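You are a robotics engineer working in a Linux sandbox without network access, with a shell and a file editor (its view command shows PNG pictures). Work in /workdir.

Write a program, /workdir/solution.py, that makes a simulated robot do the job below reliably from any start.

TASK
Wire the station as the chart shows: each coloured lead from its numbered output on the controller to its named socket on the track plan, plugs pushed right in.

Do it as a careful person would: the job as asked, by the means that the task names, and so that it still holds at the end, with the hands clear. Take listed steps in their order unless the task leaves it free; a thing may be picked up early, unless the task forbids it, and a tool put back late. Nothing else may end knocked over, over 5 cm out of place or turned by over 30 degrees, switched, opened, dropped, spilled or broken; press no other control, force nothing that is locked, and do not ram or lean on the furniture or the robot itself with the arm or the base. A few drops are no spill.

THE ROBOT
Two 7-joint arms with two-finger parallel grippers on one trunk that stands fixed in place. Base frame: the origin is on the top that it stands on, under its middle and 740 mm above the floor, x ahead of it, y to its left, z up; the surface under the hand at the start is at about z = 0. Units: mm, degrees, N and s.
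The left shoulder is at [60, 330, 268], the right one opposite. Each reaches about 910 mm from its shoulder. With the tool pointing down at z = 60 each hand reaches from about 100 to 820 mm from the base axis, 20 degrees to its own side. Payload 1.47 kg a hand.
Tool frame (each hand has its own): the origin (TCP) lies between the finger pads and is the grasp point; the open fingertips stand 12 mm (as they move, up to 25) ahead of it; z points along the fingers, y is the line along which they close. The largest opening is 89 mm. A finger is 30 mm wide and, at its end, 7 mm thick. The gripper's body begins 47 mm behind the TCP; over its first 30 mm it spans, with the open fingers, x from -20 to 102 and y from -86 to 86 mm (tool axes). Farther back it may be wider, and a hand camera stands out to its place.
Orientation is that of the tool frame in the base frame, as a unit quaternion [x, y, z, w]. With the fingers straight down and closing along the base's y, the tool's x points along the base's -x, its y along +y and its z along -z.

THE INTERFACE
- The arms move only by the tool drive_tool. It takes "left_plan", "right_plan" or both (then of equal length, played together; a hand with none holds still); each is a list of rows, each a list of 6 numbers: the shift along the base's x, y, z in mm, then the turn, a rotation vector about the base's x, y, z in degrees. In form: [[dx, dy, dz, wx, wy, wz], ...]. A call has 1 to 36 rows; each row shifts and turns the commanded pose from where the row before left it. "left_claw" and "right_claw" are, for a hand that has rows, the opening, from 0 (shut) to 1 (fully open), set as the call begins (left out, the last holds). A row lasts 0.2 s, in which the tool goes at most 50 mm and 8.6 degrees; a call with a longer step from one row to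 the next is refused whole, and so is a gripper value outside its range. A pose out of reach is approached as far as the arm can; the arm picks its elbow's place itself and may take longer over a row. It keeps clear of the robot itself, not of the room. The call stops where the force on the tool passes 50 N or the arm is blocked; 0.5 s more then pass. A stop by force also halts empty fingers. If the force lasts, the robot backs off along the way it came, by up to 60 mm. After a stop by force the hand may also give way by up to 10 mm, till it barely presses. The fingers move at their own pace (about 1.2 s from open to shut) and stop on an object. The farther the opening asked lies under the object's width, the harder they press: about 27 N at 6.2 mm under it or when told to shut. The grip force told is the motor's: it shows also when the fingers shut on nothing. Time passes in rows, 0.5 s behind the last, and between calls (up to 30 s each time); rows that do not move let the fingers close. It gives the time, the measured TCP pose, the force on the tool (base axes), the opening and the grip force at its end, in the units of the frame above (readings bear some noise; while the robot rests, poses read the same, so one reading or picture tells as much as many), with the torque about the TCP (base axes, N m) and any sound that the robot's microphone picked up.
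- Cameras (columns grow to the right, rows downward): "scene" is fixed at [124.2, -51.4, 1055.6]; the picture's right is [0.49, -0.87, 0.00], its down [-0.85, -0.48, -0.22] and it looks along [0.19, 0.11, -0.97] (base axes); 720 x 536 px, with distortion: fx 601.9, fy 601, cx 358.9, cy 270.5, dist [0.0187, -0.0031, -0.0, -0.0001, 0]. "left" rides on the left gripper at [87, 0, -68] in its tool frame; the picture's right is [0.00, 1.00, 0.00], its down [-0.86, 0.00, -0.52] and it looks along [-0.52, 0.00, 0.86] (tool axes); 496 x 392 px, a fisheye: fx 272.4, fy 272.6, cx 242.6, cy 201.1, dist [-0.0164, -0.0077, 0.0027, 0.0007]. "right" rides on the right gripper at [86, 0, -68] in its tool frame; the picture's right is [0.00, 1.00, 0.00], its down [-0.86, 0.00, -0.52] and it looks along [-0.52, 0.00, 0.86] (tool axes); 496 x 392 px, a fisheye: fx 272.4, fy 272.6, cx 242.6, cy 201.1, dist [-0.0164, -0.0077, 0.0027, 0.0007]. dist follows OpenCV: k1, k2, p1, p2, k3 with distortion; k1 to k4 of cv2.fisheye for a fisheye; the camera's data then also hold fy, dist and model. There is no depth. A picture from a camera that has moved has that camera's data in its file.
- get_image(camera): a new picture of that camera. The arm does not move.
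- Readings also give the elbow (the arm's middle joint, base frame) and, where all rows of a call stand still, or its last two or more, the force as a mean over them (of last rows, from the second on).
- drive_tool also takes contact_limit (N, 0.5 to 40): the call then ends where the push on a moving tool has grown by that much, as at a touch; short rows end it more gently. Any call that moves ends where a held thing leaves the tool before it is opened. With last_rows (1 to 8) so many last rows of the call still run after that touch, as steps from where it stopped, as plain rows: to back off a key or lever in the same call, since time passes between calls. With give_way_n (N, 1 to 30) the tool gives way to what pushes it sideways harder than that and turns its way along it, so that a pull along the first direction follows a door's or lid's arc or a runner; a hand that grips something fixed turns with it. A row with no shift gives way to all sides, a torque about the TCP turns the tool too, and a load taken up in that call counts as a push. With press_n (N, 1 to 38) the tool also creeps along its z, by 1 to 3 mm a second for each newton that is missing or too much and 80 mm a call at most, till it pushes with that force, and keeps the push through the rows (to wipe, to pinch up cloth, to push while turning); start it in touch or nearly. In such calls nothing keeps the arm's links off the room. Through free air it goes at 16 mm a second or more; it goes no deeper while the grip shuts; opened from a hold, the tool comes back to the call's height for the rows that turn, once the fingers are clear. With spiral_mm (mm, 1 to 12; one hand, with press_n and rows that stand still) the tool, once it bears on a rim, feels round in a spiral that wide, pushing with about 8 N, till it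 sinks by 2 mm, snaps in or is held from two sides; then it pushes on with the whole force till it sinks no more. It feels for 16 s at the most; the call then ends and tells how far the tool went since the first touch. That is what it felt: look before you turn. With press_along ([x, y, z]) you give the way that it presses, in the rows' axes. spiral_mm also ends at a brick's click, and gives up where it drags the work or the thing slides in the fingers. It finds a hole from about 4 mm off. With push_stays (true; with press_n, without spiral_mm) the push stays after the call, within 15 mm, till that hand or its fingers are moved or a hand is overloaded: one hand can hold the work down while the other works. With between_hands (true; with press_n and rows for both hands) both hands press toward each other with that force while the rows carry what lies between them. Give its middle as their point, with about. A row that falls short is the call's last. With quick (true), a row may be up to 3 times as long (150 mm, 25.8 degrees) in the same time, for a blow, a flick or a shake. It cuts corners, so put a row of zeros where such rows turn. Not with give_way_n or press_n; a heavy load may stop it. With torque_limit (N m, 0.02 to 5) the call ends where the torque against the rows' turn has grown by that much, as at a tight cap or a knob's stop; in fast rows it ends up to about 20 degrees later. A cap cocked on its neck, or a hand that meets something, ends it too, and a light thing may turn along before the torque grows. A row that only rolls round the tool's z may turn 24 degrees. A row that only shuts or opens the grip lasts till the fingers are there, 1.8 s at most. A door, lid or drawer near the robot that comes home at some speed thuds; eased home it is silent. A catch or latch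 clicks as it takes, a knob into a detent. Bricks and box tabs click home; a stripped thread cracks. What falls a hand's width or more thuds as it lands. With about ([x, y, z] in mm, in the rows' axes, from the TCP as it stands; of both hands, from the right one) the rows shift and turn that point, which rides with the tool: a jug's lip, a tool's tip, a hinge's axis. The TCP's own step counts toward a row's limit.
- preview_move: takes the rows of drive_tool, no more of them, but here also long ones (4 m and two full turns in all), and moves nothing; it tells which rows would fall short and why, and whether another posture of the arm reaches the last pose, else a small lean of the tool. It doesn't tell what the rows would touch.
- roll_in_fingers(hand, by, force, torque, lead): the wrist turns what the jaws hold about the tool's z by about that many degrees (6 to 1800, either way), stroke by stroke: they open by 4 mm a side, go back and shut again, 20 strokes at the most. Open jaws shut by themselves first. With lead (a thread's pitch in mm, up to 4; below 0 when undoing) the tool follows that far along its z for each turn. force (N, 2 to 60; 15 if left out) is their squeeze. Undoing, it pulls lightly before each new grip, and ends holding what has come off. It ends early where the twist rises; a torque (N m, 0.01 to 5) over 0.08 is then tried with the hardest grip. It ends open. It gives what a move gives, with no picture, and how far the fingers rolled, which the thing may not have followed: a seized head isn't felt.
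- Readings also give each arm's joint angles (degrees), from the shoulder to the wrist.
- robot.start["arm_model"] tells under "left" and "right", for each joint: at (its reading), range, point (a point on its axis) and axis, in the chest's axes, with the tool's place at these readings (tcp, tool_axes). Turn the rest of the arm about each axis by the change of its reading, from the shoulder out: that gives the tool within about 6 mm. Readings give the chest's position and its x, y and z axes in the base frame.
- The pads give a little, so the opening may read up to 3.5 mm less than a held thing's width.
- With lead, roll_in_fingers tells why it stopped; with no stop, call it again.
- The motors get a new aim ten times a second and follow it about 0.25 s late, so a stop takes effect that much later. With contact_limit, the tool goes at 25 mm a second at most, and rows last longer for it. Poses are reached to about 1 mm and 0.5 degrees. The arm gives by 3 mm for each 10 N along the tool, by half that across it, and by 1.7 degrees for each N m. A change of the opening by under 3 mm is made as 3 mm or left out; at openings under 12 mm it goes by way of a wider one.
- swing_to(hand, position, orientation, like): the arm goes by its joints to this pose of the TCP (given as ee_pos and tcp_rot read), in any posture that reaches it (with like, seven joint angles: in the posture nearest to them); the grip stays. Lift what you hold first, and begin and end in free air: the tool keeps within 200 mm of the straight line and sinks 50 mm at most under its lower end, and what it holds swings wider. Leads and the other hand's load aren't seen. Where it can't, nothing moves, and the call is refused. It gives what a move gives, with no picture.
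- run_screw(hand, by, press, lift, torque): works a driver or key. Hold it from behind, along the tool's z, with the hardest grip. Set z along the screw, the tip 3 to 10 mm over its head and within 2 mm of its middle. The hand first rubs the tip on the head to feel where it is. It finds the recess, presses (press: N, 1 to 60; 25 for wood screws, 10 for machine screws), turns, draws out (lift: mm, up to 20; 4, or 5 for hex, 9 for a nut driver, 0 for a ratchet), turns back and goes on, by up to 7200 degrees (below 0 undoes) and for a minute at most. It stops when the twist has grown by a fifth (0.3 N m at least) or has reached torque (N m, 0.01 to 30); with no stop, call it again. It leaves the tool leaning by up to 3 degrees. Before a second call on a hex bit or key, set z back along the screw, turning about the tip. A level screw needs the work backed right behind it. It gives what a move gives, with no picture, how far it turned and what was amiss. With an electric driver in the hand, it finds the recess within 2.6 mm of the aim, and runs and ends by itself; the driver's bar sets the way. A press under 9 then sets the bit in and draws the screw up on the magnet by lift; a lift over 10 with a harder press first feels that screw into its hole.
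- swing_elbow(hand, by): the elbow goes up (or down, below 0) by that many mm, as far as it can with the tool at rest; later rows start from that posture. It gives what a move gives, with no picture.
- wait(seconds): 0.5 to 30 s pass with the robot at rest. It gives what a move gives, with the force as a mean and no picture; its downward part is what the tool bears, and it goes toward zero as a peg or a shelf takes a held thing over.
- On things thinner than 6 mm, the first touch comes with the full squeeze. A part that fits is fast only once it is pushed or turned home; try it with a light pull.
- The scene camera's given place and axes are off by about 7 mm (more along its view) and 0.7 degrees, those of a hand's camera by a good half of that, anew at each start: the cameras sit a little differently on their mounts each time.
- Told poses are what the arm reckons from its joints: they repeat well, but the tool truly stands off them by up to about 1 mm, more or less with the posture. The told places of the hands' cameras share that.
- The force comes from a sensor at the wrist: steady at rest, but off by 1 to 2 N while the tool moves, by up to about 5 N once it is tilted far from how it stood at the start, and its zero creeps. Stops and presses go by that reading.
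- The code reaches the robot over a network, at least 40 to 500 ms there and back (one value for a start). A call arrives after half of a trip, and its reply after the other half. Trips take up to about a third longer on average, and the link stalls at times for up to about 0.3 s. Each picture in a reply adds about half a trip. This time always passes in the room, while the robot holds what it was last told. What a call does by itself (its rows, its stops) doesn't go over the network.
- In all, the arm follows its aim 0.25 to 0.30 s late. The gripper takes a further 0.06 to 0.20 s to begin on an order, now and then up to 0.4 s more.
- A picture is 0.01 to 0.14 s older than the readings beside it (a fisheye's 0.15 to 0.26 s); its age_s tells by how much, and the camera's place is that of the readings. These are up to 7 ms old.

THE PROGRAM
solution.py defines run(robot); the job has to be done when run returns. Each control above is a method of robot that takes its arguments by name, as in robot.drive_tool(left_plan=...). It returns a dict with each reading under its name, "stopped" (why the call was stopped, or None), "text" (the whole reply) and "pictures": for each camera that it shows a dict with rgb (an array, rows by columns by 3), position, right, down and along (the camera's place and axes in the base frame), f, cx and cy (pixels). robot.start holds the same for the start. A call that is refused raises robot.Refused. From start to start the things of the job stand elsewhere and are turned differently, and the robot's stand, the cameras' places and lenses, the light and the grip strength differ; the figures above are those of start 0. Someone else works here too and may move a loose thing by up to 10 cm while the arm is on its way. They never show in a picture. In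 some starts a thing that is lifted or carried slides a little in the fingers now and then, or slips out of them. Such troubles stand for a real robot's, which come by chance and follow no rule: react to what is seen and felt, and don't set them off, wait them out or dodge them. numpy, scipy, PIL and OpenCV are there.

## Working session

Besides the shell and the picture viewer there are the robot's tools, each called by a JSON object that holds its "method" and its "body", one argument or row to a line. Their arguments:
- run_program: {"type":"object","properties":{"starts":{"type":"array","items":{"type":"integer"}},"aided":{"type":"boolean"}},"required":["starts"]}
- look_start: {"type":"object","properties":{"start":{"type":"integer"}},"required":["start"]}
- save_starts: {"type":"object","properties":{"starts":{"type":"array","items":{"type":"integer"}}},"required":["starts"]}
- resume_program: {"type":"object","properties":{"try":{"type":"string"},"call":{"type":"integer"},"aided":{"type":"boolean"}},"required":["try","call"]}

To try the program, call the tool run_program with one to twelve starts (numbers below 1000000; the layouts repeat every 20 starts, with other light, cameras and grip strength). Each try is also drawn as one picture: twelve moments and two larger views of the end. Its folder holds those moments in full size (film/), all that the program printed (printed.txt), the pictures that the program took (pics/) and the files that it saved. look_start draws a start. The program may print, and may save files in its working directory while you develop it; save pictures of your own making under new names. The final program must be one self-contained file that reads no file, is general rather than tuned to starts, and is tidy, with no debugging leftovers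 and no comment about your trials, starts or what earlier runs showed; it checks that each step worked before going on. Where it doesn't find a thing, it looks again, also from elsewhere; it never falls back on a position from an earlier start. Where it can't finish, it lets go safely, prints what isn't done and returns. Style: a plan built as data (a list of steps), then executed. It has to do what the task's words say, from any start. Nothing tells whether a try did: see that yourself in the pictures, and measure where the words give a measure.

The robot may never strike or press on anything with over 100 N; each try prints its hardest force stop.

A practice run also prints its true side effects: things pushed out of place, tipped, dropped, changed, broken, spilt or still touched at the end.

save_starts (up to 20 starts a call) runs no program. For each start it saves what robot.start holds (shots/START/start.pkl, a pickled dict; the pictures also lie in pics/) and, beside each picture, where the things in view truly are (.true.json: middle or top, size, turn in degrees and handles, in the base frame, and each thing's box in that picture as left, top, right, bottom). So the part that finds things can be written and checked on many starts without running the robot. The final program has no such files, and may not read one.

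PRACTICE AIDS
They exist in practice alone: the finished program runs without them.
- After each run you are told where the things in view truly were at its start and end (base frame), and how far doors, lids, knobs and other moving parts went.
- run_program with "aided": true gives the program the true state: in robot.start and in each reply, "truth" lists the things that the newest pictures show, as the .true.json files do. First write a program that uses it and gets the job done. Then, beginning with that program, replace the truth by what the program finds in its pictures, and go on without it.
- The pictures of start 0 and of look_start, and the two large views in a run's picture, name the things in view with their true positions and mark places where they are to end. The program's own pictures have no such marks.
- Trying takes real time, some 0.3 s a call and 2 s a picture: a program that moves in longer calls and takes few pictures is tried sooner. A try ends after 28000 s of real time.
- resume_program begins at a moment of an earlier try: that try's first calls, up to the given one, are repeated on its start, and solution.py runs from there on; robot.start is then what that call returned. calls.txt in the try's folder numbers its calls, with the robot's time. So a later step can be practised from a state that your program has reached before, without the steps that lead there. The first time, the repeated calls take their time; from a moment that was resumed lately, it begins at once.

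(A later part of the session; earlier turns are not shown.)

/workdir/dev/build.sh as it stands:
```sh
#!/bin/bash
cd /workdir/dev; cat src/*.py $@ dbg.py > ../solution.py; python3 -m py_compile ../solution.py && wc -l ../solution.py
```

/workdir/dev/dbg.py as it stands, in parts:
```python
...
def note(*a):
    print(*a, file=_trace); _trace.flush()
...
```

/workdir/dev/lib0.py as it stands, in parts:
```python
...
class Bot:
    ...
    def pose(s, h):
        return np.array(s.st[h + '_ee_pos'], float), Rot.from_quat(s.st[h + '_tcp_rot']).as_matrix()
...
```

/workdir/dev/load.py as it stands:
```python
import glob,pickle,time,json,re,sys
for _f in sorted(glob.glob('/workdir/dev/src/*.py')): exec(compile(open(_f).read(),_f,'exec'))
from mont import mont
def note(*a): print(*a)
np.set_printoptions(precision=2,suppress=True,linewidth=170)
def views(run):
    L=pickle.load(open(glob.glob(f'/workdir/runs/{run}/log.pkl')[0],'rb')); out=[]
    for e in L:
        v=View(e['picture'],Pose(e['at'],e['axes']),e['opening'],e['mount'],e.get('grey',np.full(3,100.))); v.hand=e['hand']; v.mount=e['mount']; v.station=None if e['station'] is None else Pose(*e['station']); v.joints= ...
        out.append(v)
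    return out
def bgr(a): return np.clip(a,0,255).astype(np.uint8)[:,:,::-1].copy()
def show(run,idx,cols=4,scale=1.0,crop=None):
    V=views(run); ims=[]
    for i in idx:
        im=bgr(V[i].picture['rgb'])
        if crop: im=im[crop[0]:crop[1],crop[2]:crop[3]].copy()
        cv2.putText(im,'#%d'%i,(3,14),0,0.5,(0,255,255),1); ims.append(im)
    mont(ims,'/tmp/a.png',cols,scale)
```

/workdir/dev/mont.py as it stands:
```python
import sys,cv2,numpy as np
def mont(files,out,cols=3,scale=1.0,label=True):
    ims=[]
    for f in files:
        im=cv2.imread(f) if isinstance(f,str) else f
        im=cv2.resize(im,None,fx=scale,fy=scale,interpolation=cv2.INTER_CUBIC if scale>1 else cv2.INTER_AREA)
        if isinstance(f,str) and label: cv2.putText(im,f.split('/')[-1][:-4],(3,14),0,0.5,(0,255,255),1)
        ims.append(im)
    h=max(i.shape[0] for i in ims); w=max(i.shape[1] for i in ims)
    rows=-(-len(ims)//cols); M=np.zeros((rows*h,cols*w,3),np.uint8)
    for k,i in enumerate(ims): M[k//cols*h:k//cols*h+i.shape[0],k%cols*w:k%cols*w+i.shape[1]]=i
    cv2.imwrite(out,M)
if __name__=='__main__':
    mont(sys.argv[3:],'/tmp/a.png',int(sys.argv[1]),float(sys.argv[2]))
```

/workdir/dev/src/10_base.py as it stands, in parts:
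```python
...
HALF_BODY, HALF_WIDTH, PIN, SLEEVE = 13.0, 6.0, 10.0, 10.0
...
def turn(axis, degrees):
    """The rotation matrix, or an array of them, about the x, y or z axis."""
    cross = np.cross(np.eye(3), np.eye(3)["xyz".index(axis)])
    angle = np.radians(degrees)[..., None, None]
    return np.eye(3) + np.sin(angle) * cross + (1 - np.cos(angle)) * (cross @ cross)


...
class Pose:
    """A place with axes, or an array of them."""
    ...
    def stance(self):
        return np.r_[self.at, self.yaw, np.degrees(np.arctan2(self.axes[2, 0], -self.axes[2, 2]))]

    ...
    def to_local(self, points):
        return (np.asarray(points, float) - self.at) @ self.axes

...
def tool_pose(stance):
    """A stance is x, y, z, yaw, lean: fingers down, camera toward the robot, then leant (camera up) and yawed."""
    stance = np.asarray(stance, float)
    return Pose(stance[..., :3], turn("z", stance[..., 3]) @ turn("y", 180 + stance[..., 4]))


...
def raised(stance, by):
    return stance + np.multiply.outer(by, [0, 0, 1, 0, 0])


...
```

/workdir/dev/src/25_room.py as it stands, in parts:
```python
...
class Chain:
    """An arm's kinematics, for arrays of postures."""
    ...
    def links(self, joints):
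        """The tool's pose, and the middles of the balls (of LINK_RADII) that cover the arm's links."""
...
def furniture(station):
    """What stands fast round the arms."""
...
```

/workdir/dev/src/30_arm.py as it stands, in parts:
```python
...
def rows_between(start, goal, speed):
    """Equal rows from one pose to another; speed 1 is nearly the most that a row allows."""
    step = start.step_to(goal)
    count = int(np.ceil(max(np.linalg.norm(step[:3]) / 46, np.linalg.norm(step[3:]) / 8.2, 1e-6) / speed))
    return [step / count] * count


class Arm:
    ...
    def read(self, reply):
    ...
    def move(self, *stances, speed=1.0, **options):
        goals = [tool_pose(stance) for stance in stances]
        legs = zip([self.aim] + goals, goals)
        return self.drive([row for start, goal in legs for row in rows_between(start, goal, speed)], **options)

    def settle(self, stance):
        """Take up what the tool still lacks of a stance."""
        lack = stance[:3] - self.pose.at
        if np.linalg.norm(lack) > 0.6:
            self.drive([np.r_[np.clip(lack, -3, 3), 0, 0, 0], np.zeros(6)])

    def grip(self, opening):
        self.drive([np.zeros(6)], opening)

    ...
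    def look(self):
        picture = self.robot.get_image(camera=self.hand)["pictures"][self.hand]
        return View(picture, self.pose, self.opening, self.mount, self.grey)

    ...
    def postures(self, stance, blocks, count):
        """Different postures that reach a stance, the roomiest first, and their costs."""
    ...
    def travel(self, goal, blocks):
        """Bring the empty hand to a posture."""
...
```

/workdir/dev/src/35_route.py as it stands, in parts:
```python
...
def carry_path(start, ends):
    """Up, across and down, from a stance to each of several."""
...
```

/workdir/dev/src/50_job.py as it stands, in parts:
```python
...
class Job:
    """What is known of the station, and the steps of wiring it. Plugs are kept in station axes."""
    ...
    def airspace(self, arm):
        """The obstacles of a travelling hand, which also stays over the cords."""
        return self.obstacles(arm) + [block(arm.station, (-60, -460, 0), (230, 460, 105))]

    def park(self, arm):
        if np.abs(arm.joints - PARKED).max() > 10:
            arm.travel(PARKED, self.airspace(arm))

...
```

```bash
cd /workdir; awk '/== green output 5/{f=1} f' runs/011_start7/trace.txt | cut -c1-250 | sed -n 8,26p | grep -v "joints allow"; echo; grep -A4 -B1 "close look" runs/011_start7/trace.txt | grep -B2 "no longer" | cut -c1-100; cd dev; python3 -c "
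from load import *
show('011_start17',[66,67,68,69,99,100,101,102],4,1.0)"
```

```text
   .133 l look #28
   .134 t248 l swing at 270.1 341.4 142.3 J [45, -48, -46, 159, -29, 77, -154] off 0.7 
   .135 t250 l n=1  at 269.9 341.2 142.2 err 0.2 -0.2 0.4/0.2 F -0.1 0.3 0.2 op 88.8 J [45, -48, -46, 159, -29, 77, -154] 
   .136 l look #29
  plug? green 2 [ -6.  217.3  18.5] yaw 341.4 pitch -1.4  1.00 0.86
r 0.14 s35 k0 | r 0.18 s42 k0 | l 0.22 s35 k0 | l 0.32 s42 k0
   .137 t253 l swing at 300.1 407.8 249.7 J [13, -41, -23, 144, -15, 84, -147] off 0.7 
   .138 t255 l swing at 320.2 424.7 333.5 J [-19, -35, -1, 130, 0, 90, -140] off 0.9 
   .139 t258 r swing at 433.8 -80.7 285.4 J [17, 3, 2, 106, 28, 86, -132] off 3.1 
   .140 t261 r swing at 200.3 265.4 154.7 J [60, 41, -2, 83, 57, 82, -126] off 1.8 
   .141 t263 r n=2  at 199.1 265.5 94.3 err 0.1 -0.1 -0.3/0.1 F 2.1 0.3 -2.6 op 45.3 J [60, 47, -1, 83, 57, 78, -130] 
   .142 r look #30
  close look [-1.2  0.1  0. ] 0.5 0.86
   .143 t266 r n=1  at 198.1 266.0 84.7 err 0.3 0.1 0.1/0.1 F 1.5 0.2 -2.5 op 21.9 J [60, 48, -1, 82, 57, 78, -130] 
   .144 t267 r n=2  at 197.8 266.4 53.4 err -0.0 0.5 -0.2/0.2 F 1.8 0.6 -2.8 op 21.9 J [59, 52, 0, 81, 57, 76, -132] 
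   .145 t269 r n=7 {'contact_limit': 4} at 197.9 266.0 39.9 err 0.1 0.1 0.3/0.1 F 1.8 0.4 -2.0 op 21.9 J [59, 53, 0, 81, 57, 75, -133] 
  down to [0.1 0.1 0.3] 
   .146 t271 r n=1  at 197.7 265.8 39.5 err -0.1 -0.1 -0.1/0.1 F 1.8 0.3 -2.2 op 12.0 J [59, 53, 0, 81, 57, 75, -133] 
  carry yaw -45 cost 0.02

   .383 l look #66
  close look [-0.1  0.8  0. ] 3.3 0.38
TROUBLE the white plug is no longer where it was
--
   .398 l look #70
  close look [-0.5  0.4  0. ] 10.9 0.12
TROUBLE the white plug is no longer where it was
--
   .414 l look #74
  close look [ 0.5 -1.6  0. ] 0.2 0.23
TROUBLE the white plug is no longer where it was
--
   .429 l look #78
  close look [-0.3  1.2  0. ] 4.8 0.46
TROUBLE the white plug is no longer where it was
--
   .445 l look #82
  close look [ 0.2 -1.   0. ] -1.0 0.42
TROUBLE the white plug is no longer where it was
--
   .460 l look #86
  close look [-0.7  0.7  0. ] 9.8 0.25
TROUBLE the white plug is no longer where it was
```

View /tmp/a.png

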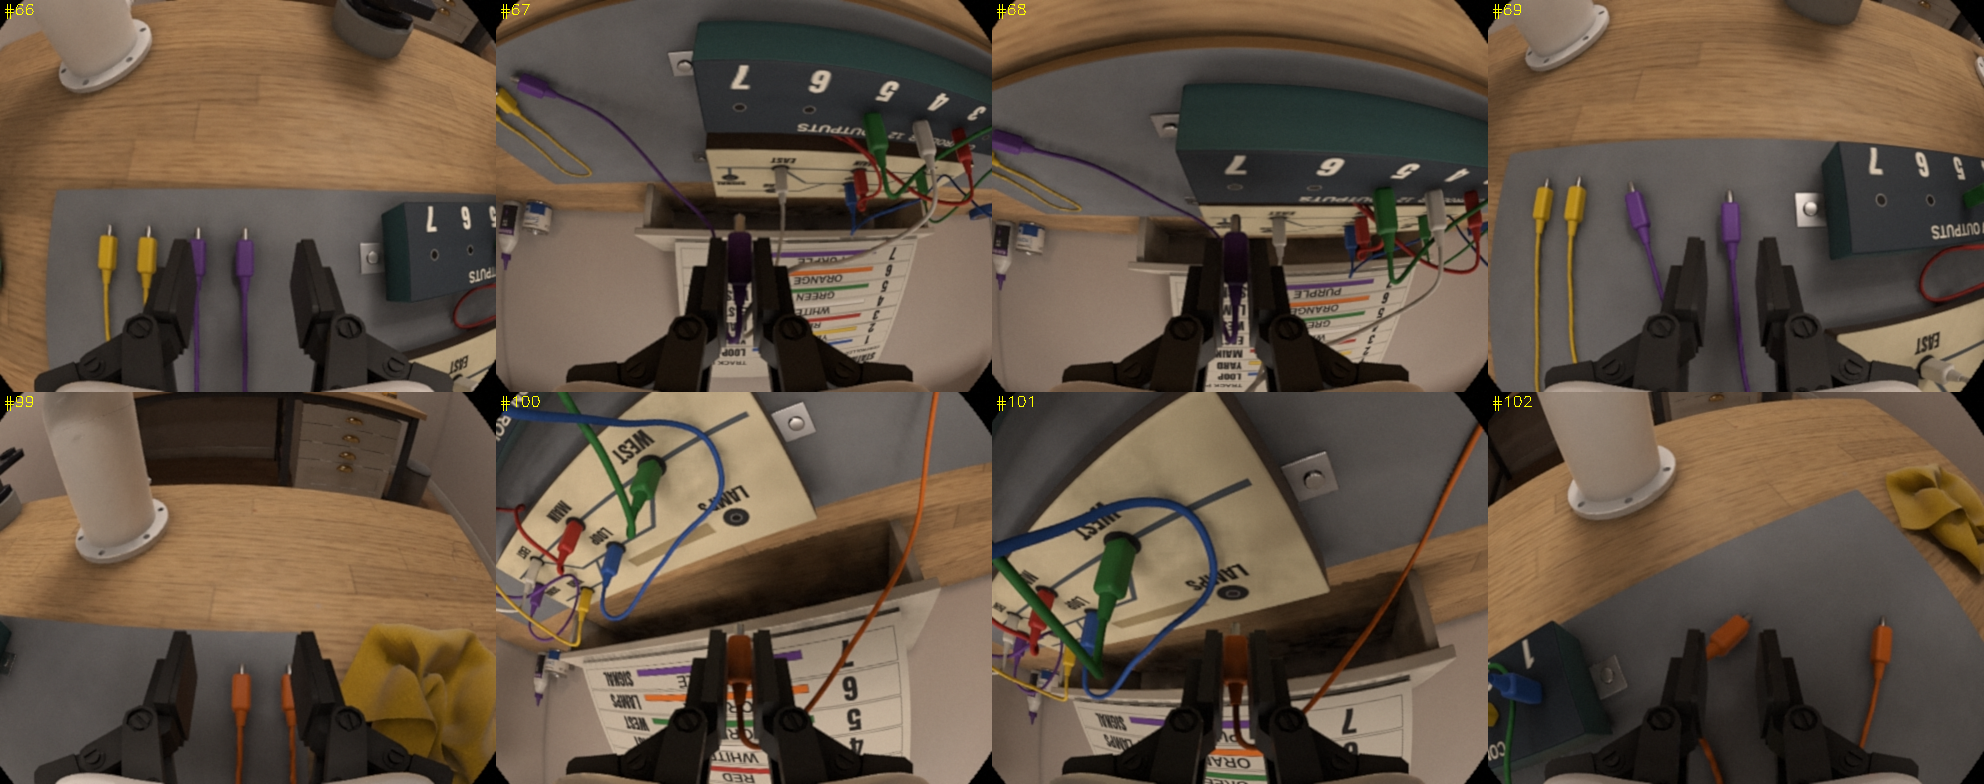

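```bash
cd /workdir; grep -A8 "^   .146 t271" runs/011_start7/trace.txt | cut -c1-330; sed -n 80,88p runs/011_start0/calls.txt; grep -A14 "== white EAST" runs/011_start0/trace.txt | grep "look #" | tr '\n' ' '; grep -B1 -m1 "close look \[-0\.   0.1" runs/011_start0/trace.txt; cd dev; python3 -c "
from load import *
A=views('011_start0'); B=views('011_start7')
ims=[bgr(v.picture['rgb']) for v in (A[-33],A[-32],A[-26],A[-3],A[-2],A[-1],B[66],B[70])]
print(len(A))
mont(ims,'/tmp/a.png',4,1.0)"
```

```text
   .146 t271 r n=1  at 197.7 265.8 39.5 err -0.1 -0.1 -0.1/0.1 F 1.8 0.3 -2.2 op 12.0 J [59, 53, 0, 81, 57, 75, -133] 
  carry yaw -45 cost 0.02
   .147 t276 r n=34  at 186.6 172.4 154.4 err 16.8 144.3 -0.6/57.5 F 0.5 0.3 -1.3 op 12.0 J [78, 12, -10, 116, 29, 52, -101] 
   .148 r look #31
   .149 t278 r n=18  at 186.6 172.6 154.3 err 16.8 144.5 48.9/57.5 F 0.4 0.3 -1.3 op 12.0 J [78, 13, -10, 116, 29, 52, -101] 
   .150 r look #32
   .152 t294 r n=71 {'contact_limit': 10} at 186.6 172.6 154.3 err 16.8 144.5 60.9/57.5 F 0.3 0.3 -1.3 op 12.0 J [78, 13, -10, 116, 29, 52, -101] 
   .153 t296 r n=2  at 186.6 172.6 154.3 err 3.0 3.0 3.0/0.0 F 0.2 0.4 -1.3 op 12.0 J [78, 13, -10, 116, 29, 52, -101] 
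   .159 t342 r n=201 {'contact_limit': 22} at 186.6 172.6 154.3 err 16.8 144.5 83.9/57.5 F 0.5 0.3 -1.4 op 12.0 J [78, 13, -10, 116, 29, 52, -101] 
80 119.1 s drive_tool
81 123.9 s drive_tool
82 124.1 s get_image
83 125.5 s drive_tool
84 125.8 s get_image
85 127.2 s drive_tool
86 128.4 s drive_tool
87 132.0 s drive_tool
88 133.4 s drive_tool
   .251 l look #52    .254 l look #53    .258 l look #54    .265 l look #56
  close look [-0.   0.1  0. ] -0.8 0.83
78
```

View /tmp/a.png

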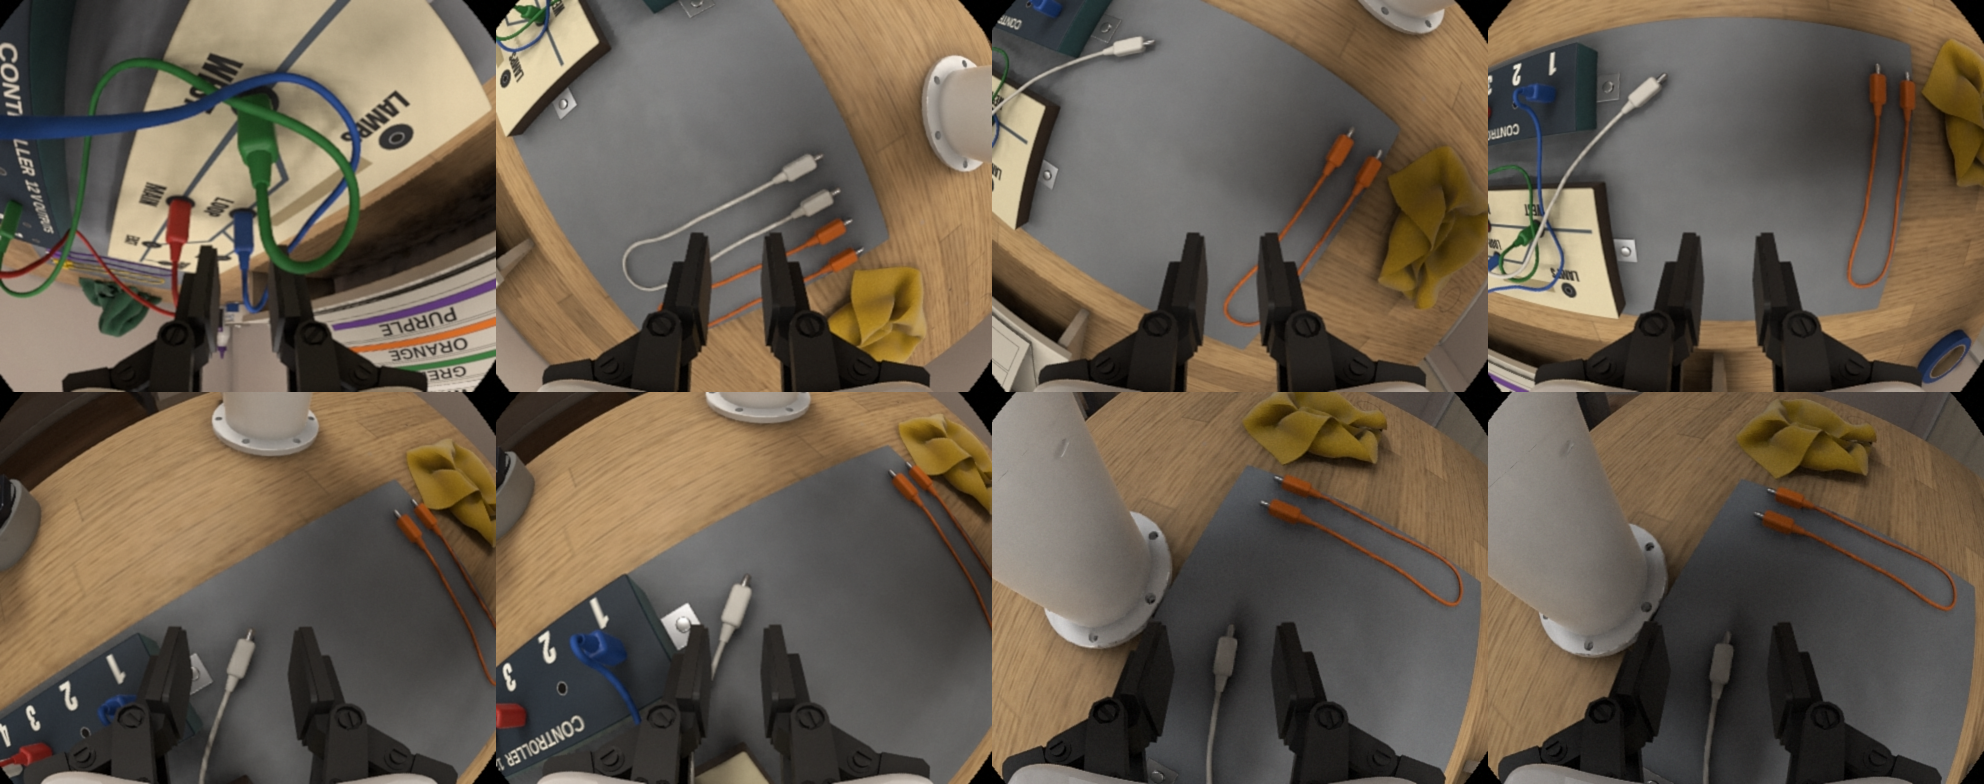

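```bash
cd /workdir/dev
cat > state.py <<'E'
# python3 state.py run  -> python code that restores the calibration of a run into `job`
import sys,pickle,glob,numpy as np
def calib(run):
    L=pickle.load(open(glob.glob(f'/workdir/runs/{run}/log.pkl')[0],'rb')); out={}
    for e in L: out[e['hand']]=(e['mount'].round(4).tolist(),e['grey'].round(2).tolist(),e['station'][0].round(3).tolist(),float(np.degrees(np.arctan2(e['station'][1][1,0],e['station'][1][0,0]))))
    return out
if __name__=='__main__':
    print('CALIB=',{r:calib(r) for r in sys.argv[1:]})
    print('''def restored(robot, run):
    job = Job(robot)
    for arm in job.arms:
        m, g, at, yaw = CALIB[run][arm.hand]
        arm.mount, arm.grey, arm.station = np.array(m), np.array(g), Pose(np.array(at), turn("z", yaw))
    return job
''')
E
python3 state.py 011_start0 011_start7 011_start17 > /tmp/cal.py
cat > /tmp/e1.py <<'E'
def run(robot):
    t = robot.start['t']
    if 265 < t < 280:   # stalled carry
        job = restored(robot, '011_start7'); arm = job.arms[1]
        start = arm.aim.stance
        end = np.array([203.4, 316.7-288.6, 80, -45, -35.])
        end[:2] = [186.6-16.8, 172.4-144.3]
        path = carry_path(start, end)
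        goals = [tool_pose(s) for s in path[:-3]]
        rows = [row.tolist() for a, b in zip([arm.aim] + goals, goals) for row in rows_between(a, b, 0.8)]
        r = robot.preview_move(right_plan=rows)
        note(start, r.keys(), r['text'])
        r = robot.drive_tool(right_plan=rows, right_claw=0)
        note(r['text'])
        robot.get_image(camera='scene')
        r = robot.preview_move(right_plan=[[0,0,-20,0,0,0],[0,0,60,0,0,0],[0,-30,0,0,0,0]])
        note(r['text'])
    elif 400 < t < 430:   # fingers stopped
        job = restored(robot, '011_start0'); arm, other = job.arms
        note(arm.pose.stance, arm.force)
        s = arm.aim.stance
        for lim in (4, 10):
            r = robot.drive_tool(left_plan=[[0,0,-2,0,0,0]]*4, contact_limit=lim); note(r['text'])
        r = robot.drive_tool(left_plan=[[0,0,-1,0,0,0]]*2+[[0]*6]*2); note(r['text'])
        robot.get_image(camera='scene'); arm.read(r); arm.look()
        for st in ([130,90,110,60,-25],[400,0,130,-100,-35]):
            try:
                blocks = furniture(other.station) + arm.blocks(arm.joints)
                j, c = other.postures(np.array(st,float), blocks, 1)
                other.travel(j[0], blocks); other.grip(89); other.look()
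            except Exception as e: note(repr(e))
    else:   # probing
        job = restored(robot, '011_start0'); arm = job.arms[0]
        seat = arm.aim.stance.copy(); seat[2] = 79.8
        level = turn("z", seat[3])[:, :2]
        for lim in (3, 7):
          for hop in [(n,0) for n in (0,1,2,3,4,-1,-2,-3,-4)] + [(0,y) for y in (1,2,3,-1,-2,-3)]:
            aim = seat + np.r_[level @ hop, 0, 0]
            arm.move(raised(aim, PIN + 3), speed=0.1)
            arm.settle(raised(aim, PIN + 3))
            before = ((arm.pose.at - seat[:3]) @ level).round(1)
            arm.move(raised(aim, 1), speed=0.022, contact_limit=lim)
            note("  lim", lim, "hop", hop, "short %.1f" % (arm.pose.at[2] - seat[2]), before, ((arm.pose.at - seat[:3]) @ level).round(1), (arm.force @ level).round(1), arm.force[2], "SNAP" * arm.snapped)
            arm.move(np.r_[arm.pose.at[:2], seat[2] + PIN + 4, seat[3:]], speed=0.1)
          arm.look()
E
./build.sh /tmp/cal.py /tmp/e1.py
```

```text
1097 ../solution.py
```

{"method": "resume_program", "body": {
  "try": "011_start0",
  "call": 86
}}

```text
start 0: the program ran to its end; ended at 281 s after 117 calls; force stops 0; side effects: wi red lead b is still touched; picture: runs/012_start0/film.png
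truly, at the start (base frame, mm): red lead middle [347.0, -247.0, 14.0]; red plug middle [237.0, -226.0, 18.0], turned 88.0 degrees; red plug middle [236.0, -259.0, 18.0], turned 88.0 degrees; blue lead middle [366.0, 230.0, 14.0]; blue plug middle [257.0, 250.0, 18.0], turned 88.0 degrees; blue plug middle [255.0, 217.0, 18.0], turned 88.0 degrees; yellow lead middle [341.0, -388.0, 14.0]; yellow plug middle [232.0, -366.0, 18.0], turned 88.0 degrees; yellow plug middle [231.0, -399.0, 18.0], turned 88.0 degrees; green lead middle [363.0, 162.0, 14.0]; green plug middle [254.0, 183.0, 18.0], turned 88.0 degrees; green plug middle [253.0, 150.0, 18.0], turned 88.0 degrees; white lead middle [369.0, 296.0, 14.0]; white plug middle [259.0, 317.0, 18.0], turned 88.0 degrees; white plug middle [258.0, 284.0, 18.0], turned 88.0 degrees; purple lead middle [344.0, -318.0, 14.0]
truly, at the end (base frame, mm): red lead middle [315.0, -77.0, 90.0]; red plug middle [364.0, -43.0, 51.0], turned 86.0 degrees; red plug middle [255.0, 1.0, 75.0], turned 133.0 degrees; blue lead middle [366.0, 230.0, 14.0]; blue plug middle [257.0, 250.0, 18.0], turned 88.0 degrees; blue plug middle [255.0, 217.0, 18.0], turned 88.0 degrees; yellow lead middle [341.0, -388.0, 14.0]; yellow plug middle [232.0, -366.0, 18.0], turned 88.0 degrees; yellow plug middle [230.0, -399.0, 18.0], turned 88.0 degrees; green lead middle [363.0, 162.0, 14.0]; green plug middle [254.0, 183.0, 18.0], turned 88.0 degrees; green plug middle [253.0, 150.0, 18.0], turned 88.0 degrees; white lead middle [369.0, 296.0, 14.0]; white plug middle [259.0, 317.0, 18.0], turned 88.0 degrees; white plug middle [258.0, 284.0, 18.0], turned 88.0 degrees; purple lead middle [344.0, -318.0, 14.0]
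cpu 1 t 281 calls 117
```

{"method": "resume_program", "body": {
  "try": "011_start7",
  "call": 146
}}

```text
start 7: the program ran to its end; ended at 277 s after 4 calls; force stops 0; side effects: wi green lead a is still touched; picture: runs/013_start7/film.png
truly, at the start (base frame, mm): red lead middle [288.0, -150.0, 14.0]; red plug middle [178.0, -134.0, 18.0], turned 90.0 degrees; red plug middle [178.0, -166.0, 18.0], turned 90.0 degrees; blue lead middle [288.0, 327.0, 14.0]; blue plug middle [178.0, 343.0, 18.0], turned 90.0 degrees; blue plug middle [178.0, 311.0, 18.0], turned 90.0 degrees; yellow lead middle [289.0, -290.0, 14.0]; yellow plug middle [178.0, -274.0, 18.0], turned 90.0 degrees; yellow plug middle [178.0, -306.0, 18.0], turned 90.0 degrees; green lead middle [288.0, 260.0, 14.0]; green plug middle [178.0, 276.0, 18.0], turned 90.0 degrees; green plug middle [178.0, 243.0, 18.0], turned 90.0 degrees; white lead middle [288.0, 394.0, 14.0]; white plug middle [178.0, 410.0, 18.0], turned 90.0 degrees; white plug middle [178.0, 377.0, 18.0], turned 90.0 degrees; purple lead middle [289.0, -220.0, 14.0]
truly, at the end (base frame, mm): red lead middle [252.0, 30.0, 71.0]; red plug middle [297.0, 55.0, 51.0], turned 90.0 degrees; red plug middle [184.0, 97.0, 61.0], turned -180.0 degrees; blue lead middle [288.0, 327.0, 14.0]; blue plug middle [178.0, 343.0, 18.0], turned 90.0 degrees; blue plug middle [178.0, 311.0, 18.0], turned 90.0 degrees; yellow lead middle [289.0, -290.0, 14.0]; yellow plug middle [178.0, -274.0, 18.0], turned 90.0 degrees; yellow plug middle [178.0, -306.0, 18.0], turned 90.0 degrees; green lead middle [294.0, 200.0, 118.0]; green plug middle [183.0, 175.0, 125.0], turned 61.0 degrees; green plug middle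 [297.0, 140.0, 52.0], turned 89.0 degrees; white lead middle [288.0, 394.0, 14.0]; white plug middle [178.0, 410.0, 18.0], turned 90.0 degrees; white plug middle [178.0, 377.0, 18.0], turned 90.0 degrees; purple lead middle [289.0, -220.0, 14.0]
cpu 1 t 271 calls 0
```

{"method": "resume_program", "body": {
  "try": "011_start0",
  "call": 268
}}

```text
start 0: the program ran to its end; ended at 427 s after 8 calls; force stops 0; side effects: wi board is still touched; wi blue lead is still touched; picture: runs/014_start0/film.png
truly, at the start (base frame, mm): red lead middle [347.0, -247.0, 14.0]; red plug middle [237.0, -226.0, 18.0], turned 88.0 degrees; red plug middle [236.0, -259.0, 18.0], turned 88.0 degrees; blue lead middle [366.0, 230.0, 14.0]; blue plug middle [257.0, 250.0, 18.0], turned 88.0 degrees; blue plug middle [255.0, 217.0, 18.0], turned 88.0 degrees; yellow lead middle [341.0, -388.0, 14.0]; yellow plug middle [232.0, -366.0, 18.0], turned 88.0 degrees; yellow plug middle [231.0, -399.0, 18.0], turned 88.0 degrees; green lead middle [363.0, 162.0, 14.0]; green plug middle [254.0, 183.0, 18.0], turned 88.0 degrees; green plug middle [253.0, 150.0, 18.0], turned 88.0 degrees; white lead middle [369.0, 296.0, 14.0]; white plug middle [259.0, 317.0, 18.0], turned 88.0 degrees; white plug middle [258.0, 284.0, 18.0], turned 88.0 degrees; purple lead middle [344.0, -318.0, 14.0]
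truly, at the end (base frame, mm): red lead middle [315.0, -75.0, 81.0]; red plug middle [364.0, -43.0, 51.0], turned 87.0 degrees; red plug middle [253.0, 3.0, 61.0], turned 133.0 degrees; blue lead middle [361.0, 36.0, 66.0]; blue plug middle [404.0, -39.0, 52.0], turned 27.0 degrees; blue plug middle [255.0, 88.0, 62.0], turned 86.0 degrees; yellow lead middle [341.0, -388.0, 14.0]; yellow plug middle [232.0, -366.0, 18.0], turned 88.0 degrees; yellow plug middle [231.0, -399.0, 18.0], turned 88.0 degrees; green lead middle [324.0, 1.0, 69.0]; green plug middle [249.0, -80.0, 62.0], turned -33.0 degrees; green plug middle [367.0, 42.0, 52.0], turned 42.0 degrees; white lead middle [308.0, 47.0, 72.0]; white plug middle [262.0, 185.0, 18.0], turned 18.0 degrees; white plug middle [251.0, -38.0, 61.0], turned 103.0 degrees; purple lead middle [344.0, -318.0, 14.0]
cpu 1 t 427 calls 3
```

```bash
cd /workdir; grep "lim " runs/012_start0/trace.txt | grep -v "^   \."; echo; cut -c1-700 runs/013_start7/trace.txt | grep -v "^left_\|^chest\|^right_[tgo]" | head -40; echo ----; cut -c1-300 runs/014_start0/trace.txt | grep -v "^right_\|^chest\|^left_[jgoe][orpl]"; ls runs/014_start0/pics runs/013_start7/pics
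```

```text
  lim 3 hop (0, 0) short 10.4 [-0.1 -0. ] [0.2 0.4] [0.3 0. ] 0.2 
  lim 3 hop (1, 0) short 10.5 [1.1 0. ] [ 0.  -0.3] [-0.1  0.2] 0.2 
  lim 3 hop (2, 0) short 10.1 [ 1.3 -0.2] [2.1 0.2] [-0.1 -0.2] -0.1 
  lim 3 hop (3, 0) short 10.4 [ 3.5 -0.1] [ 3.1 -0. ] [0.1 0.1] 0.4 
  lim 3 hop (4, 0) short 10.5 [ 3.6 -0.2] [ 4.6 -0.5] [0.2 0.1] 0.6 
  lim 3 hop (-1, 0) short 9.6 [-1.1 -0.1] [-0.4 -0.3] [ 0.9 -0.1] 0.8 
  lim 3 hop (-2, 0) short 10.5 [-1.8  0.4] [-1.2  0.2] [0.3 0. ] 0.1 
  lim 3 hop (-3, 0) short 10.1 [-3.7 -0.4] [-3.4 -0.5] [0.4 0. ] 0.6 
  lim 3 hop (-4, 0) short 10.0 [-3.7 -0.7] [-3.5 -0.6] [ 0.3 -0.1] 0.4 
  lim 3 hop (0, 1) short 10.4 [0.3 0.9] [-0.6  0.3] [-0.3 -0.9] 0.2 
  lim 3 hop (0, 2) short 9.6 [0.5 2.4] [-0.7  0.8] [-1.5 -2. ] 1.3 
  lim 3 hop (0, 3) short 10.3 [-0.2  2.4] [-0.2  3.2] [-0.1 -0.2] 0.9 
  lim 3 hop (0, -1) short 9.6 [ 0.7 -0.8] [-0.3 -1.1] [-0.2  0.5] 0.3 
  lim 3 hop (0, -2) short 10.0 [ 1.2 -1.7] [ 0.7 -1.5] [-0.3 -0. ] 0.3 
  lim 3 hop (0, -3) short 10.4 [ 0.7 -2.6] [ 0.1 -2.8] [ 0.1 -0.1] 0.6 
  lim 7 hop (0, 0) short 8.0 [-0.5 -0.8] [-0.9  0. ] [-0.1  0.1] 1.7 
  lim 7 hop (1, 0) short 10.0 [ 1.5 -0.2] [0.2 0.1] [-1.4  1.2] 1.1 
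  lim 7 hop (2, 0) short 8.1 [1.7 0.9] [ 0.8 -0.2] [-1.5  1.4] 2.2 
  lim 7 hop (3, 0) short 9.6 [ 2.3 -0.3] [ 1.7 -0.5] [-2.1  0.7] 0.6 
  lim 7 hop (4, 0) short 10.1 [3.4 0.7] [4.  0.2] [ 0.1 -0.1] 0.5 
  lim 7 hop (-1, 0) short 9.2 [-1.   0.5] [ 0.6 -0. ] [ 2.6 -1. ] 0.8 
  lim 7 hop (-2, 0) short 10.1 [-2.1  0.6] [-2.7  0.2] [ 0.4 -0.1] 0.6 
  lim 7 hop (-3, 0) short 10.1 [-3.6  0.7] [-3.8  0.4] [ 0.1 -0.1] 0.7 
  lim 7 hop (-4, 0) short 10.3 [-4.3 -0.5] [-4.1  0.4] [-0.   0.1] 0.7 
  lim 7 hop (0, 1) short 7.0 [-1.2  0.9] [-0.   0.4] [ 0.5 -0.5] -0.6 
  lim 7 hop (0, 2) short 8.0 [0.6 2.6] [0.1 0.9] [ 1.  -2.3] 1.8 
  lim 7 hop (0, 3) short 9.9 [0.5 2.4] [-0.   2.8] [ 0.4 -0.1] 1.1 
  lim 7 hop (0, -1) short 10.0 [ 0.3 -1.1] [0.1 0.1] [0.4 0.3] 0.5 
  lim 7 hop (0, -2) short 9.8 [-0.9 -1.7] [-1.1 -2.9] [0.1 0.1] 0.2 
  lim 7 hop (0, -3) short 9.7 [-0.  -3.7] [-0.2 -3. ] [-0.2 -0.1] 0.5 

[197.7        265.9         39.7        -18.32120708  56.31274189] dict_keys(['stopped', 'text', 'right hand would fall short', 'pictures']) right hand would fall short: row 18, 19, 20, 21, 22, 23, 24, 25, 26, 27, 28, 29, 30, 31, 32, 33, 34 (row 18: the arm would meet the other arm; short by 9.0 mm and 3.0 degrees; another posture of the arm reaches the last pose)
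t: 276.1
right_ee_pos: [186.9, 173.0, 155.2]
right_contact_force: [0.6, 0.5, -1.4]
right_joint angles: [78.0, 12.7, -10.1, 115.8, 29.1, 52.8, -101.1]
right_elbow: [92.9, -219.8, 542.9]
right hand out of reach, approached as far as the arm can: row 18 (row 18: the arm would meet the other arm; short by 9.0 mm and 3.0 degrees)
right joints allow a turn about the tool's z of: [280.0, -70.0]
right hand would fall short: row 1 (row 1: the arm would meet the other arm; short by 20.0 mm and 0.0 degrees; another posture of the arm reaches the last pose)
----
[277.8        144.7         47.3        -38.51078497  46.55924191] [1.7 0.  1. ]
t: 418.3
left_ee_pos: [278.0, 144.9, 47.1]
left_tcp_rot: [0.304, 0.867, 0.128, -0.374]
left_contact_force: [1.3, -0.1, 0.9]
left_torque: [-0.07, 0.08, 0.07]
left joints allow a turn about the tool's z of: [60.0, -350.0]
stopped in row 3 (left hand): the force on the tool changed by as much as was asked; the commanded pose now lies on the row's line, as far along as the tool got
t: 419.8
left_ee_pos: [278.0, 144.7, 47.1]
left_tcp_rot: [0.305, 0.867, 0.127, -0.373]
left_contact_force: [0.6, 0.4, 2.2]
left_torque: [-0.11, 0.08, 0.04]
left joints allow a turn about the tool's z of: [60.0, -350.0]
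stopped in row 4 (left hand): the force on the tool changed by as much as was asked; the commanded pose now lies on the row's line, as far along as the tool got
t: 421.4
left_ee_pos: [278.2, 144.8, 46.9]
left_tcp_rot: [0.308, 0.865, 0.128, -0.374]
left_contact_force: [2.2, 0.9, 6.5]
left_mean force: [2.17, 0.94, 6.53]
left_torque: [-0.25, 0.08, 0.09]
left joints allow a turn about the tool's z of: [60.0, -350.0]
   .1 l look #0
   .2 t425 r swing at 366.3 -274.3 143.9 J [-48, -9, 33, 144, 42, 75, -146] off 4.2 
   .3 t427 r swing at 389.5 -169.2 123.4 J [-84, 14, 72, 158, 86, 63, -152] off 2.7 
Refused('it found no way there; nothing moved')
IndexError('index 0 is out of bounds for axis 0 with size 0')
runs/013_start7/pics:
183_scene.json
183_scene.png

runs/014_start0/pics:
313_scene.json
313_scene.png
314_left.json
314_left.png
```

```bash
cd /workdir/dev
python3 - <<'E'
from load import *
st=pickle.load(open('/workdir/shots/17/start.pkl','rb'))
ch=Chain(st,'right'); V=views('011_start17'); S=[v.station for v in V if v.hand=='right'][-1]
for j in ([96,-54,-75,140,-40,74,-103],[93,-49,-75,139,-38,74,-114],[113,-36,-74,138,-43,59,-104]):
    t,l=ch.links(np.array(j,float)); print(S.to_local(l).round(0).tolist())
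B=views('011_start7')
for v in (B[66],B[70]):
    print(v.grey, v.rgb[268,233], v.rgb[258,235], v.rgb[268,265], v.rgb[268,212])
ims=[bgr(v.picture['rgb']) for v in (V[87],V[88],V[5],V[9])]
ims+= [cv2.resize(cv2.imread(f),(496,392)) for f in ('/workdir/shots/17/pics/000_scene.png','/workdir/shots/17/pics/000_right.png')]
mont(ims,'/tmp/a.png',3,1.0)
E
```

```text
[[-234.0, -505.0, 320.0], [-229.0, -588.0, 380.0], [-174.0, -660.0, 451.0], [-95.0, -662.0, 482.0], [-50.0, -602.0, 457.0], [-4.0, -543.0, 432.0], [39.0, -486.0, 409.0], [83.0, -429.0, 385.0], [133.0, -372.0, 381.0], [123.0, -366.0, 336.0], [113.0, -360.0, 292.0]]
[[-238.0, -500.0, 326.0], [-237.0, -578.0, 393.0], [-186.0, -646.0, 470.0], [-108.0, -650.0, 503.0], [-58.0, -596.0, 474.0], [-9.0, -542.0, 445.0], [39.0, -490.0, 417.0], [86.0, -439.0, 390.0], [141.0, -386.0, 382.0], [130.0, -382.0, 336.0], [120.0, -378.0, 292.0]]
[[-220.0, -482.0, 339.0], [-199.0, -539.0, 422.0], [-135.0, -567.0, 514.0], [-63.0, -537.0, 548.0], [-32.0, -476.0, 509.0], [-1.0, -415.0, 470.0], [29.0, -357.0, 433.0], [59.0, -299.0, 396.0], [92.0, -230.0, 398.0], [95.0, -230.0, 351.0], [97.0, -230.0, 306.0]]
[93.75 91.21 90.88] [0.91 0.86 0.79] [0.91 0.88 0.8 ] [0.59 0.59 0.58] [0.45 0.45 0.44]
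[93.75 91.21 90.88] [0.78 0.75 0.68] [0.81 0.78 0.69] [0.38 0.39 0.4 ] [0.41 0.39 0.39]
```

View /tmp/a.png

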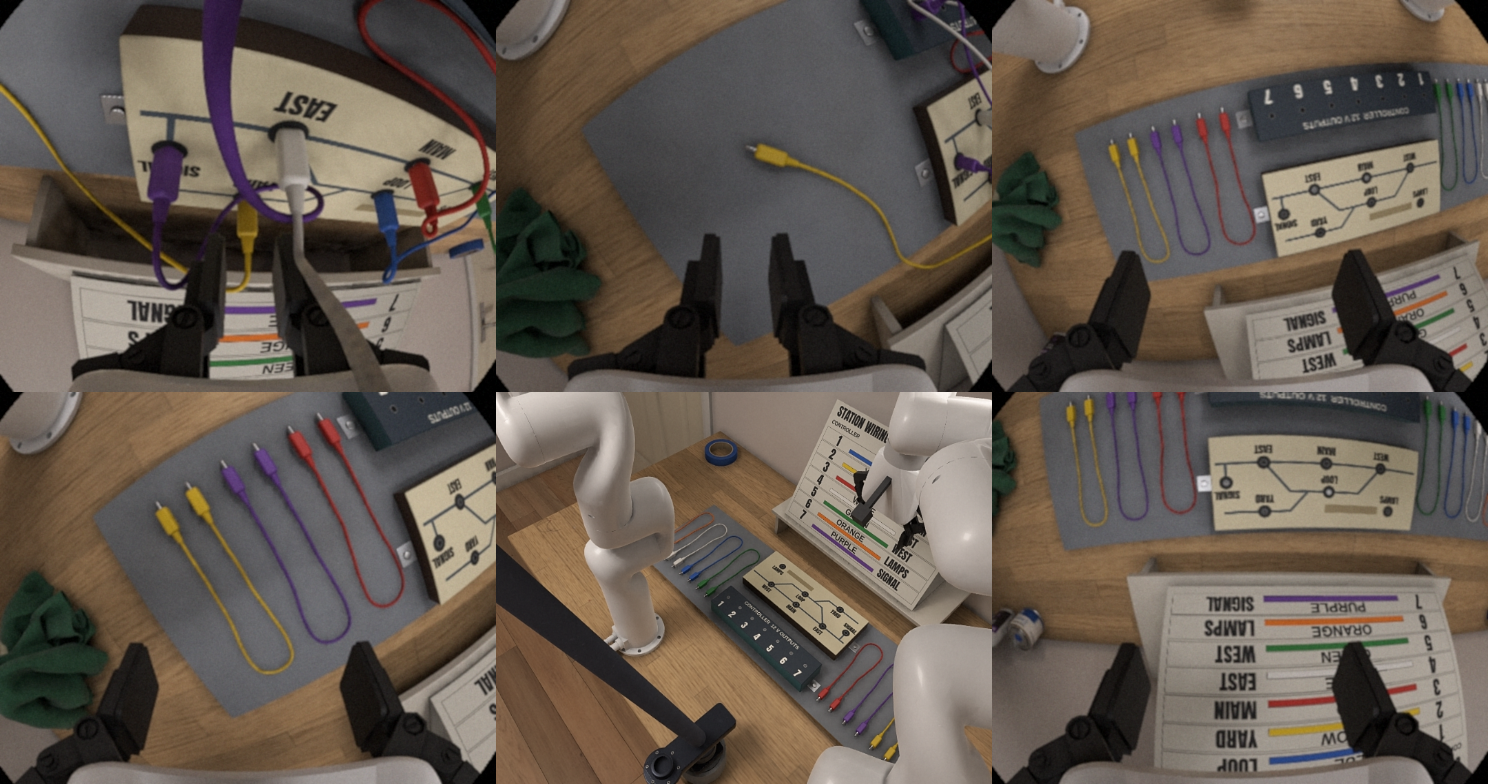

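```bash
cd /workdir/dev; cat > /tmp/e2.py <<'E'
def run(robot):
    job = Job(robot)
    l, r = job.arms
    job.park(l); job.park(r)
    for arm, other, sts in ((r, l, [(300,-120,480,-100,-60),(330,-200,330,-125,-65),(300,-200,620,-120,-55)]), (l, r, [(300,150,480,100,-60),(330,200,330,125,-65)])):
        for st in sts:
            try:
                blocks = job.airspace(arm)
                j, c = arm.postures(np.array(st,float), blocks, 1)
                arm.travel(j[0], blocks); arm.grip(89); arm.look()
            except Exception as e: note(repr(e))
        job.park(arm)
E
./build.sh /tmp/e2.py
```

```text
1056 ../solution.py
```

{"method": "run_program", "body": {
  "starts": [17]
}}

```text
start 17: the program ran to its end; ended at 37 s after 22 calls; force stops 0; side effects: none; picture: runs/015_start17/film.png
truly, at the start (base frame, mm): red lead middle [392.0, -87.0, 14.0]; red plug middle [281.0, -76.0, 18.0], turned 93.0 degrees; red plug middle [283.0, -109.0, 18.0], turned 93.0 degrees; blue lead middle [368.0, 390.0, 14.0]; blue plug middle [258.0, 400.0, 18.0], turned 93.0 degrees; blue plug middle [259.0, 367.0, 18.0], turned 93.0 degrees; yellow lead middle [399.0, -227.0, 14.0]; yellow plug middle [288.0, -216.0, 18.0], turned 93.0 degrees; yellow plug middle [290.0, -249.0, 18.0], turned 93.0 degrees; green lead middle [372.0, 322.0, 14.0]; green plug middle [261.0, 334.0, 18.0], turned 93.0 degrees; green plug middle [263.0, 301.0, 18.0], turned 93.0 degrees; white lead middle [365.0, 456.0, 14.0]; white plug middle [254.0, 467.0, 18.0], turned 93.0 degrees; white plug middle [256.0, 434.0, 18.0], turned 93.0 degrees; purple lead middle [396.0, -157.0, 14.0]
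truly, at the end (base frame, mm): red lead middle [392.0, -87.0, 14.0]; red plug middle [281.0, -76.0, 18.0], turned 93.0 degrees; red plug middle [283.0, -109.0, 18.0], turned 93.0 degrees; blue lead middle [368.0, 390.0, 14.0]; blue plug middle [258.0, 400.0, 18.0], turned 93.0 degrees; blue plug middle [259.0, 367.0, 18.0], turned 93.0 degrees; yellow lead middle [399.0, -227.0, 14.0]; yellow plug middle [288.0, -216.0, 18.0], turned 93.0 degrees; yellow plug middle [290.0, -249.0, 18.0], turned 93.0 degrees; green lead middle [372.0, 322.0, 14.0]; green plug middle [261.0, 334.0, 18.0], turned 93.0 degrees; green plug middle [263.0, 301.0, 18.0], turned 93.0 degrees; white lead middle [365.0, 456.0, 14.0]; white plug middle [254.0, 467.0, 18.0], turned 93.0 degrees; white plug middle [256.0, 434.0, 18.0], turned 93.0 degrees; purple lead middle [396.0, -157.0, 14.0]
cpu 1 t 36 calls 22
```

```bash
cd /workdir/dev; grep -v swing ../runs/015_start17/trace.txt | cut -c1-150; python3 -c "
from load import *
V=views('015_start17'); show('015_start17',range(len(V)),3,1.2)"
```

```text
   .6 t14 r n=1  at 299.9 -120.1 480.0 err -0.1 -0.1 0.0/0.1 F -0.1 0.0 -0.2 op 88.9 J [-66, -36, 96, 73, -20, 137, -72] 
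   .7 r look #0
   .9 t17 r n=1  at 329.6 -200.2 329.9 err -0.4 -0.2 -0.1/0.2 F -0.1 0.0 -0.4 op 88.9 J [-78, -40, 98, 98, -7, 125, -53] 
   .10 r look #1
Trouble('the right arm was stopped on its way')
   .16 t29 l n=1  at 300.2 150.2 479.7 err 0.2 0.2 -0.3/0.3 F 0.3 0.0 0.1 op 88.9 J [-58, -36, 86, 82, -21, 132, -74] 
   .17 l look #2
   .19 t32 l n=1  at 330.3 199.8 329.9 err 0.3 -0.2 -0.1/0.1 F 0.4 -0.2 0.2 op 88.9 J [-78, -44, 96, 98, -6, 125, -56] 
   .20 l look #3
```

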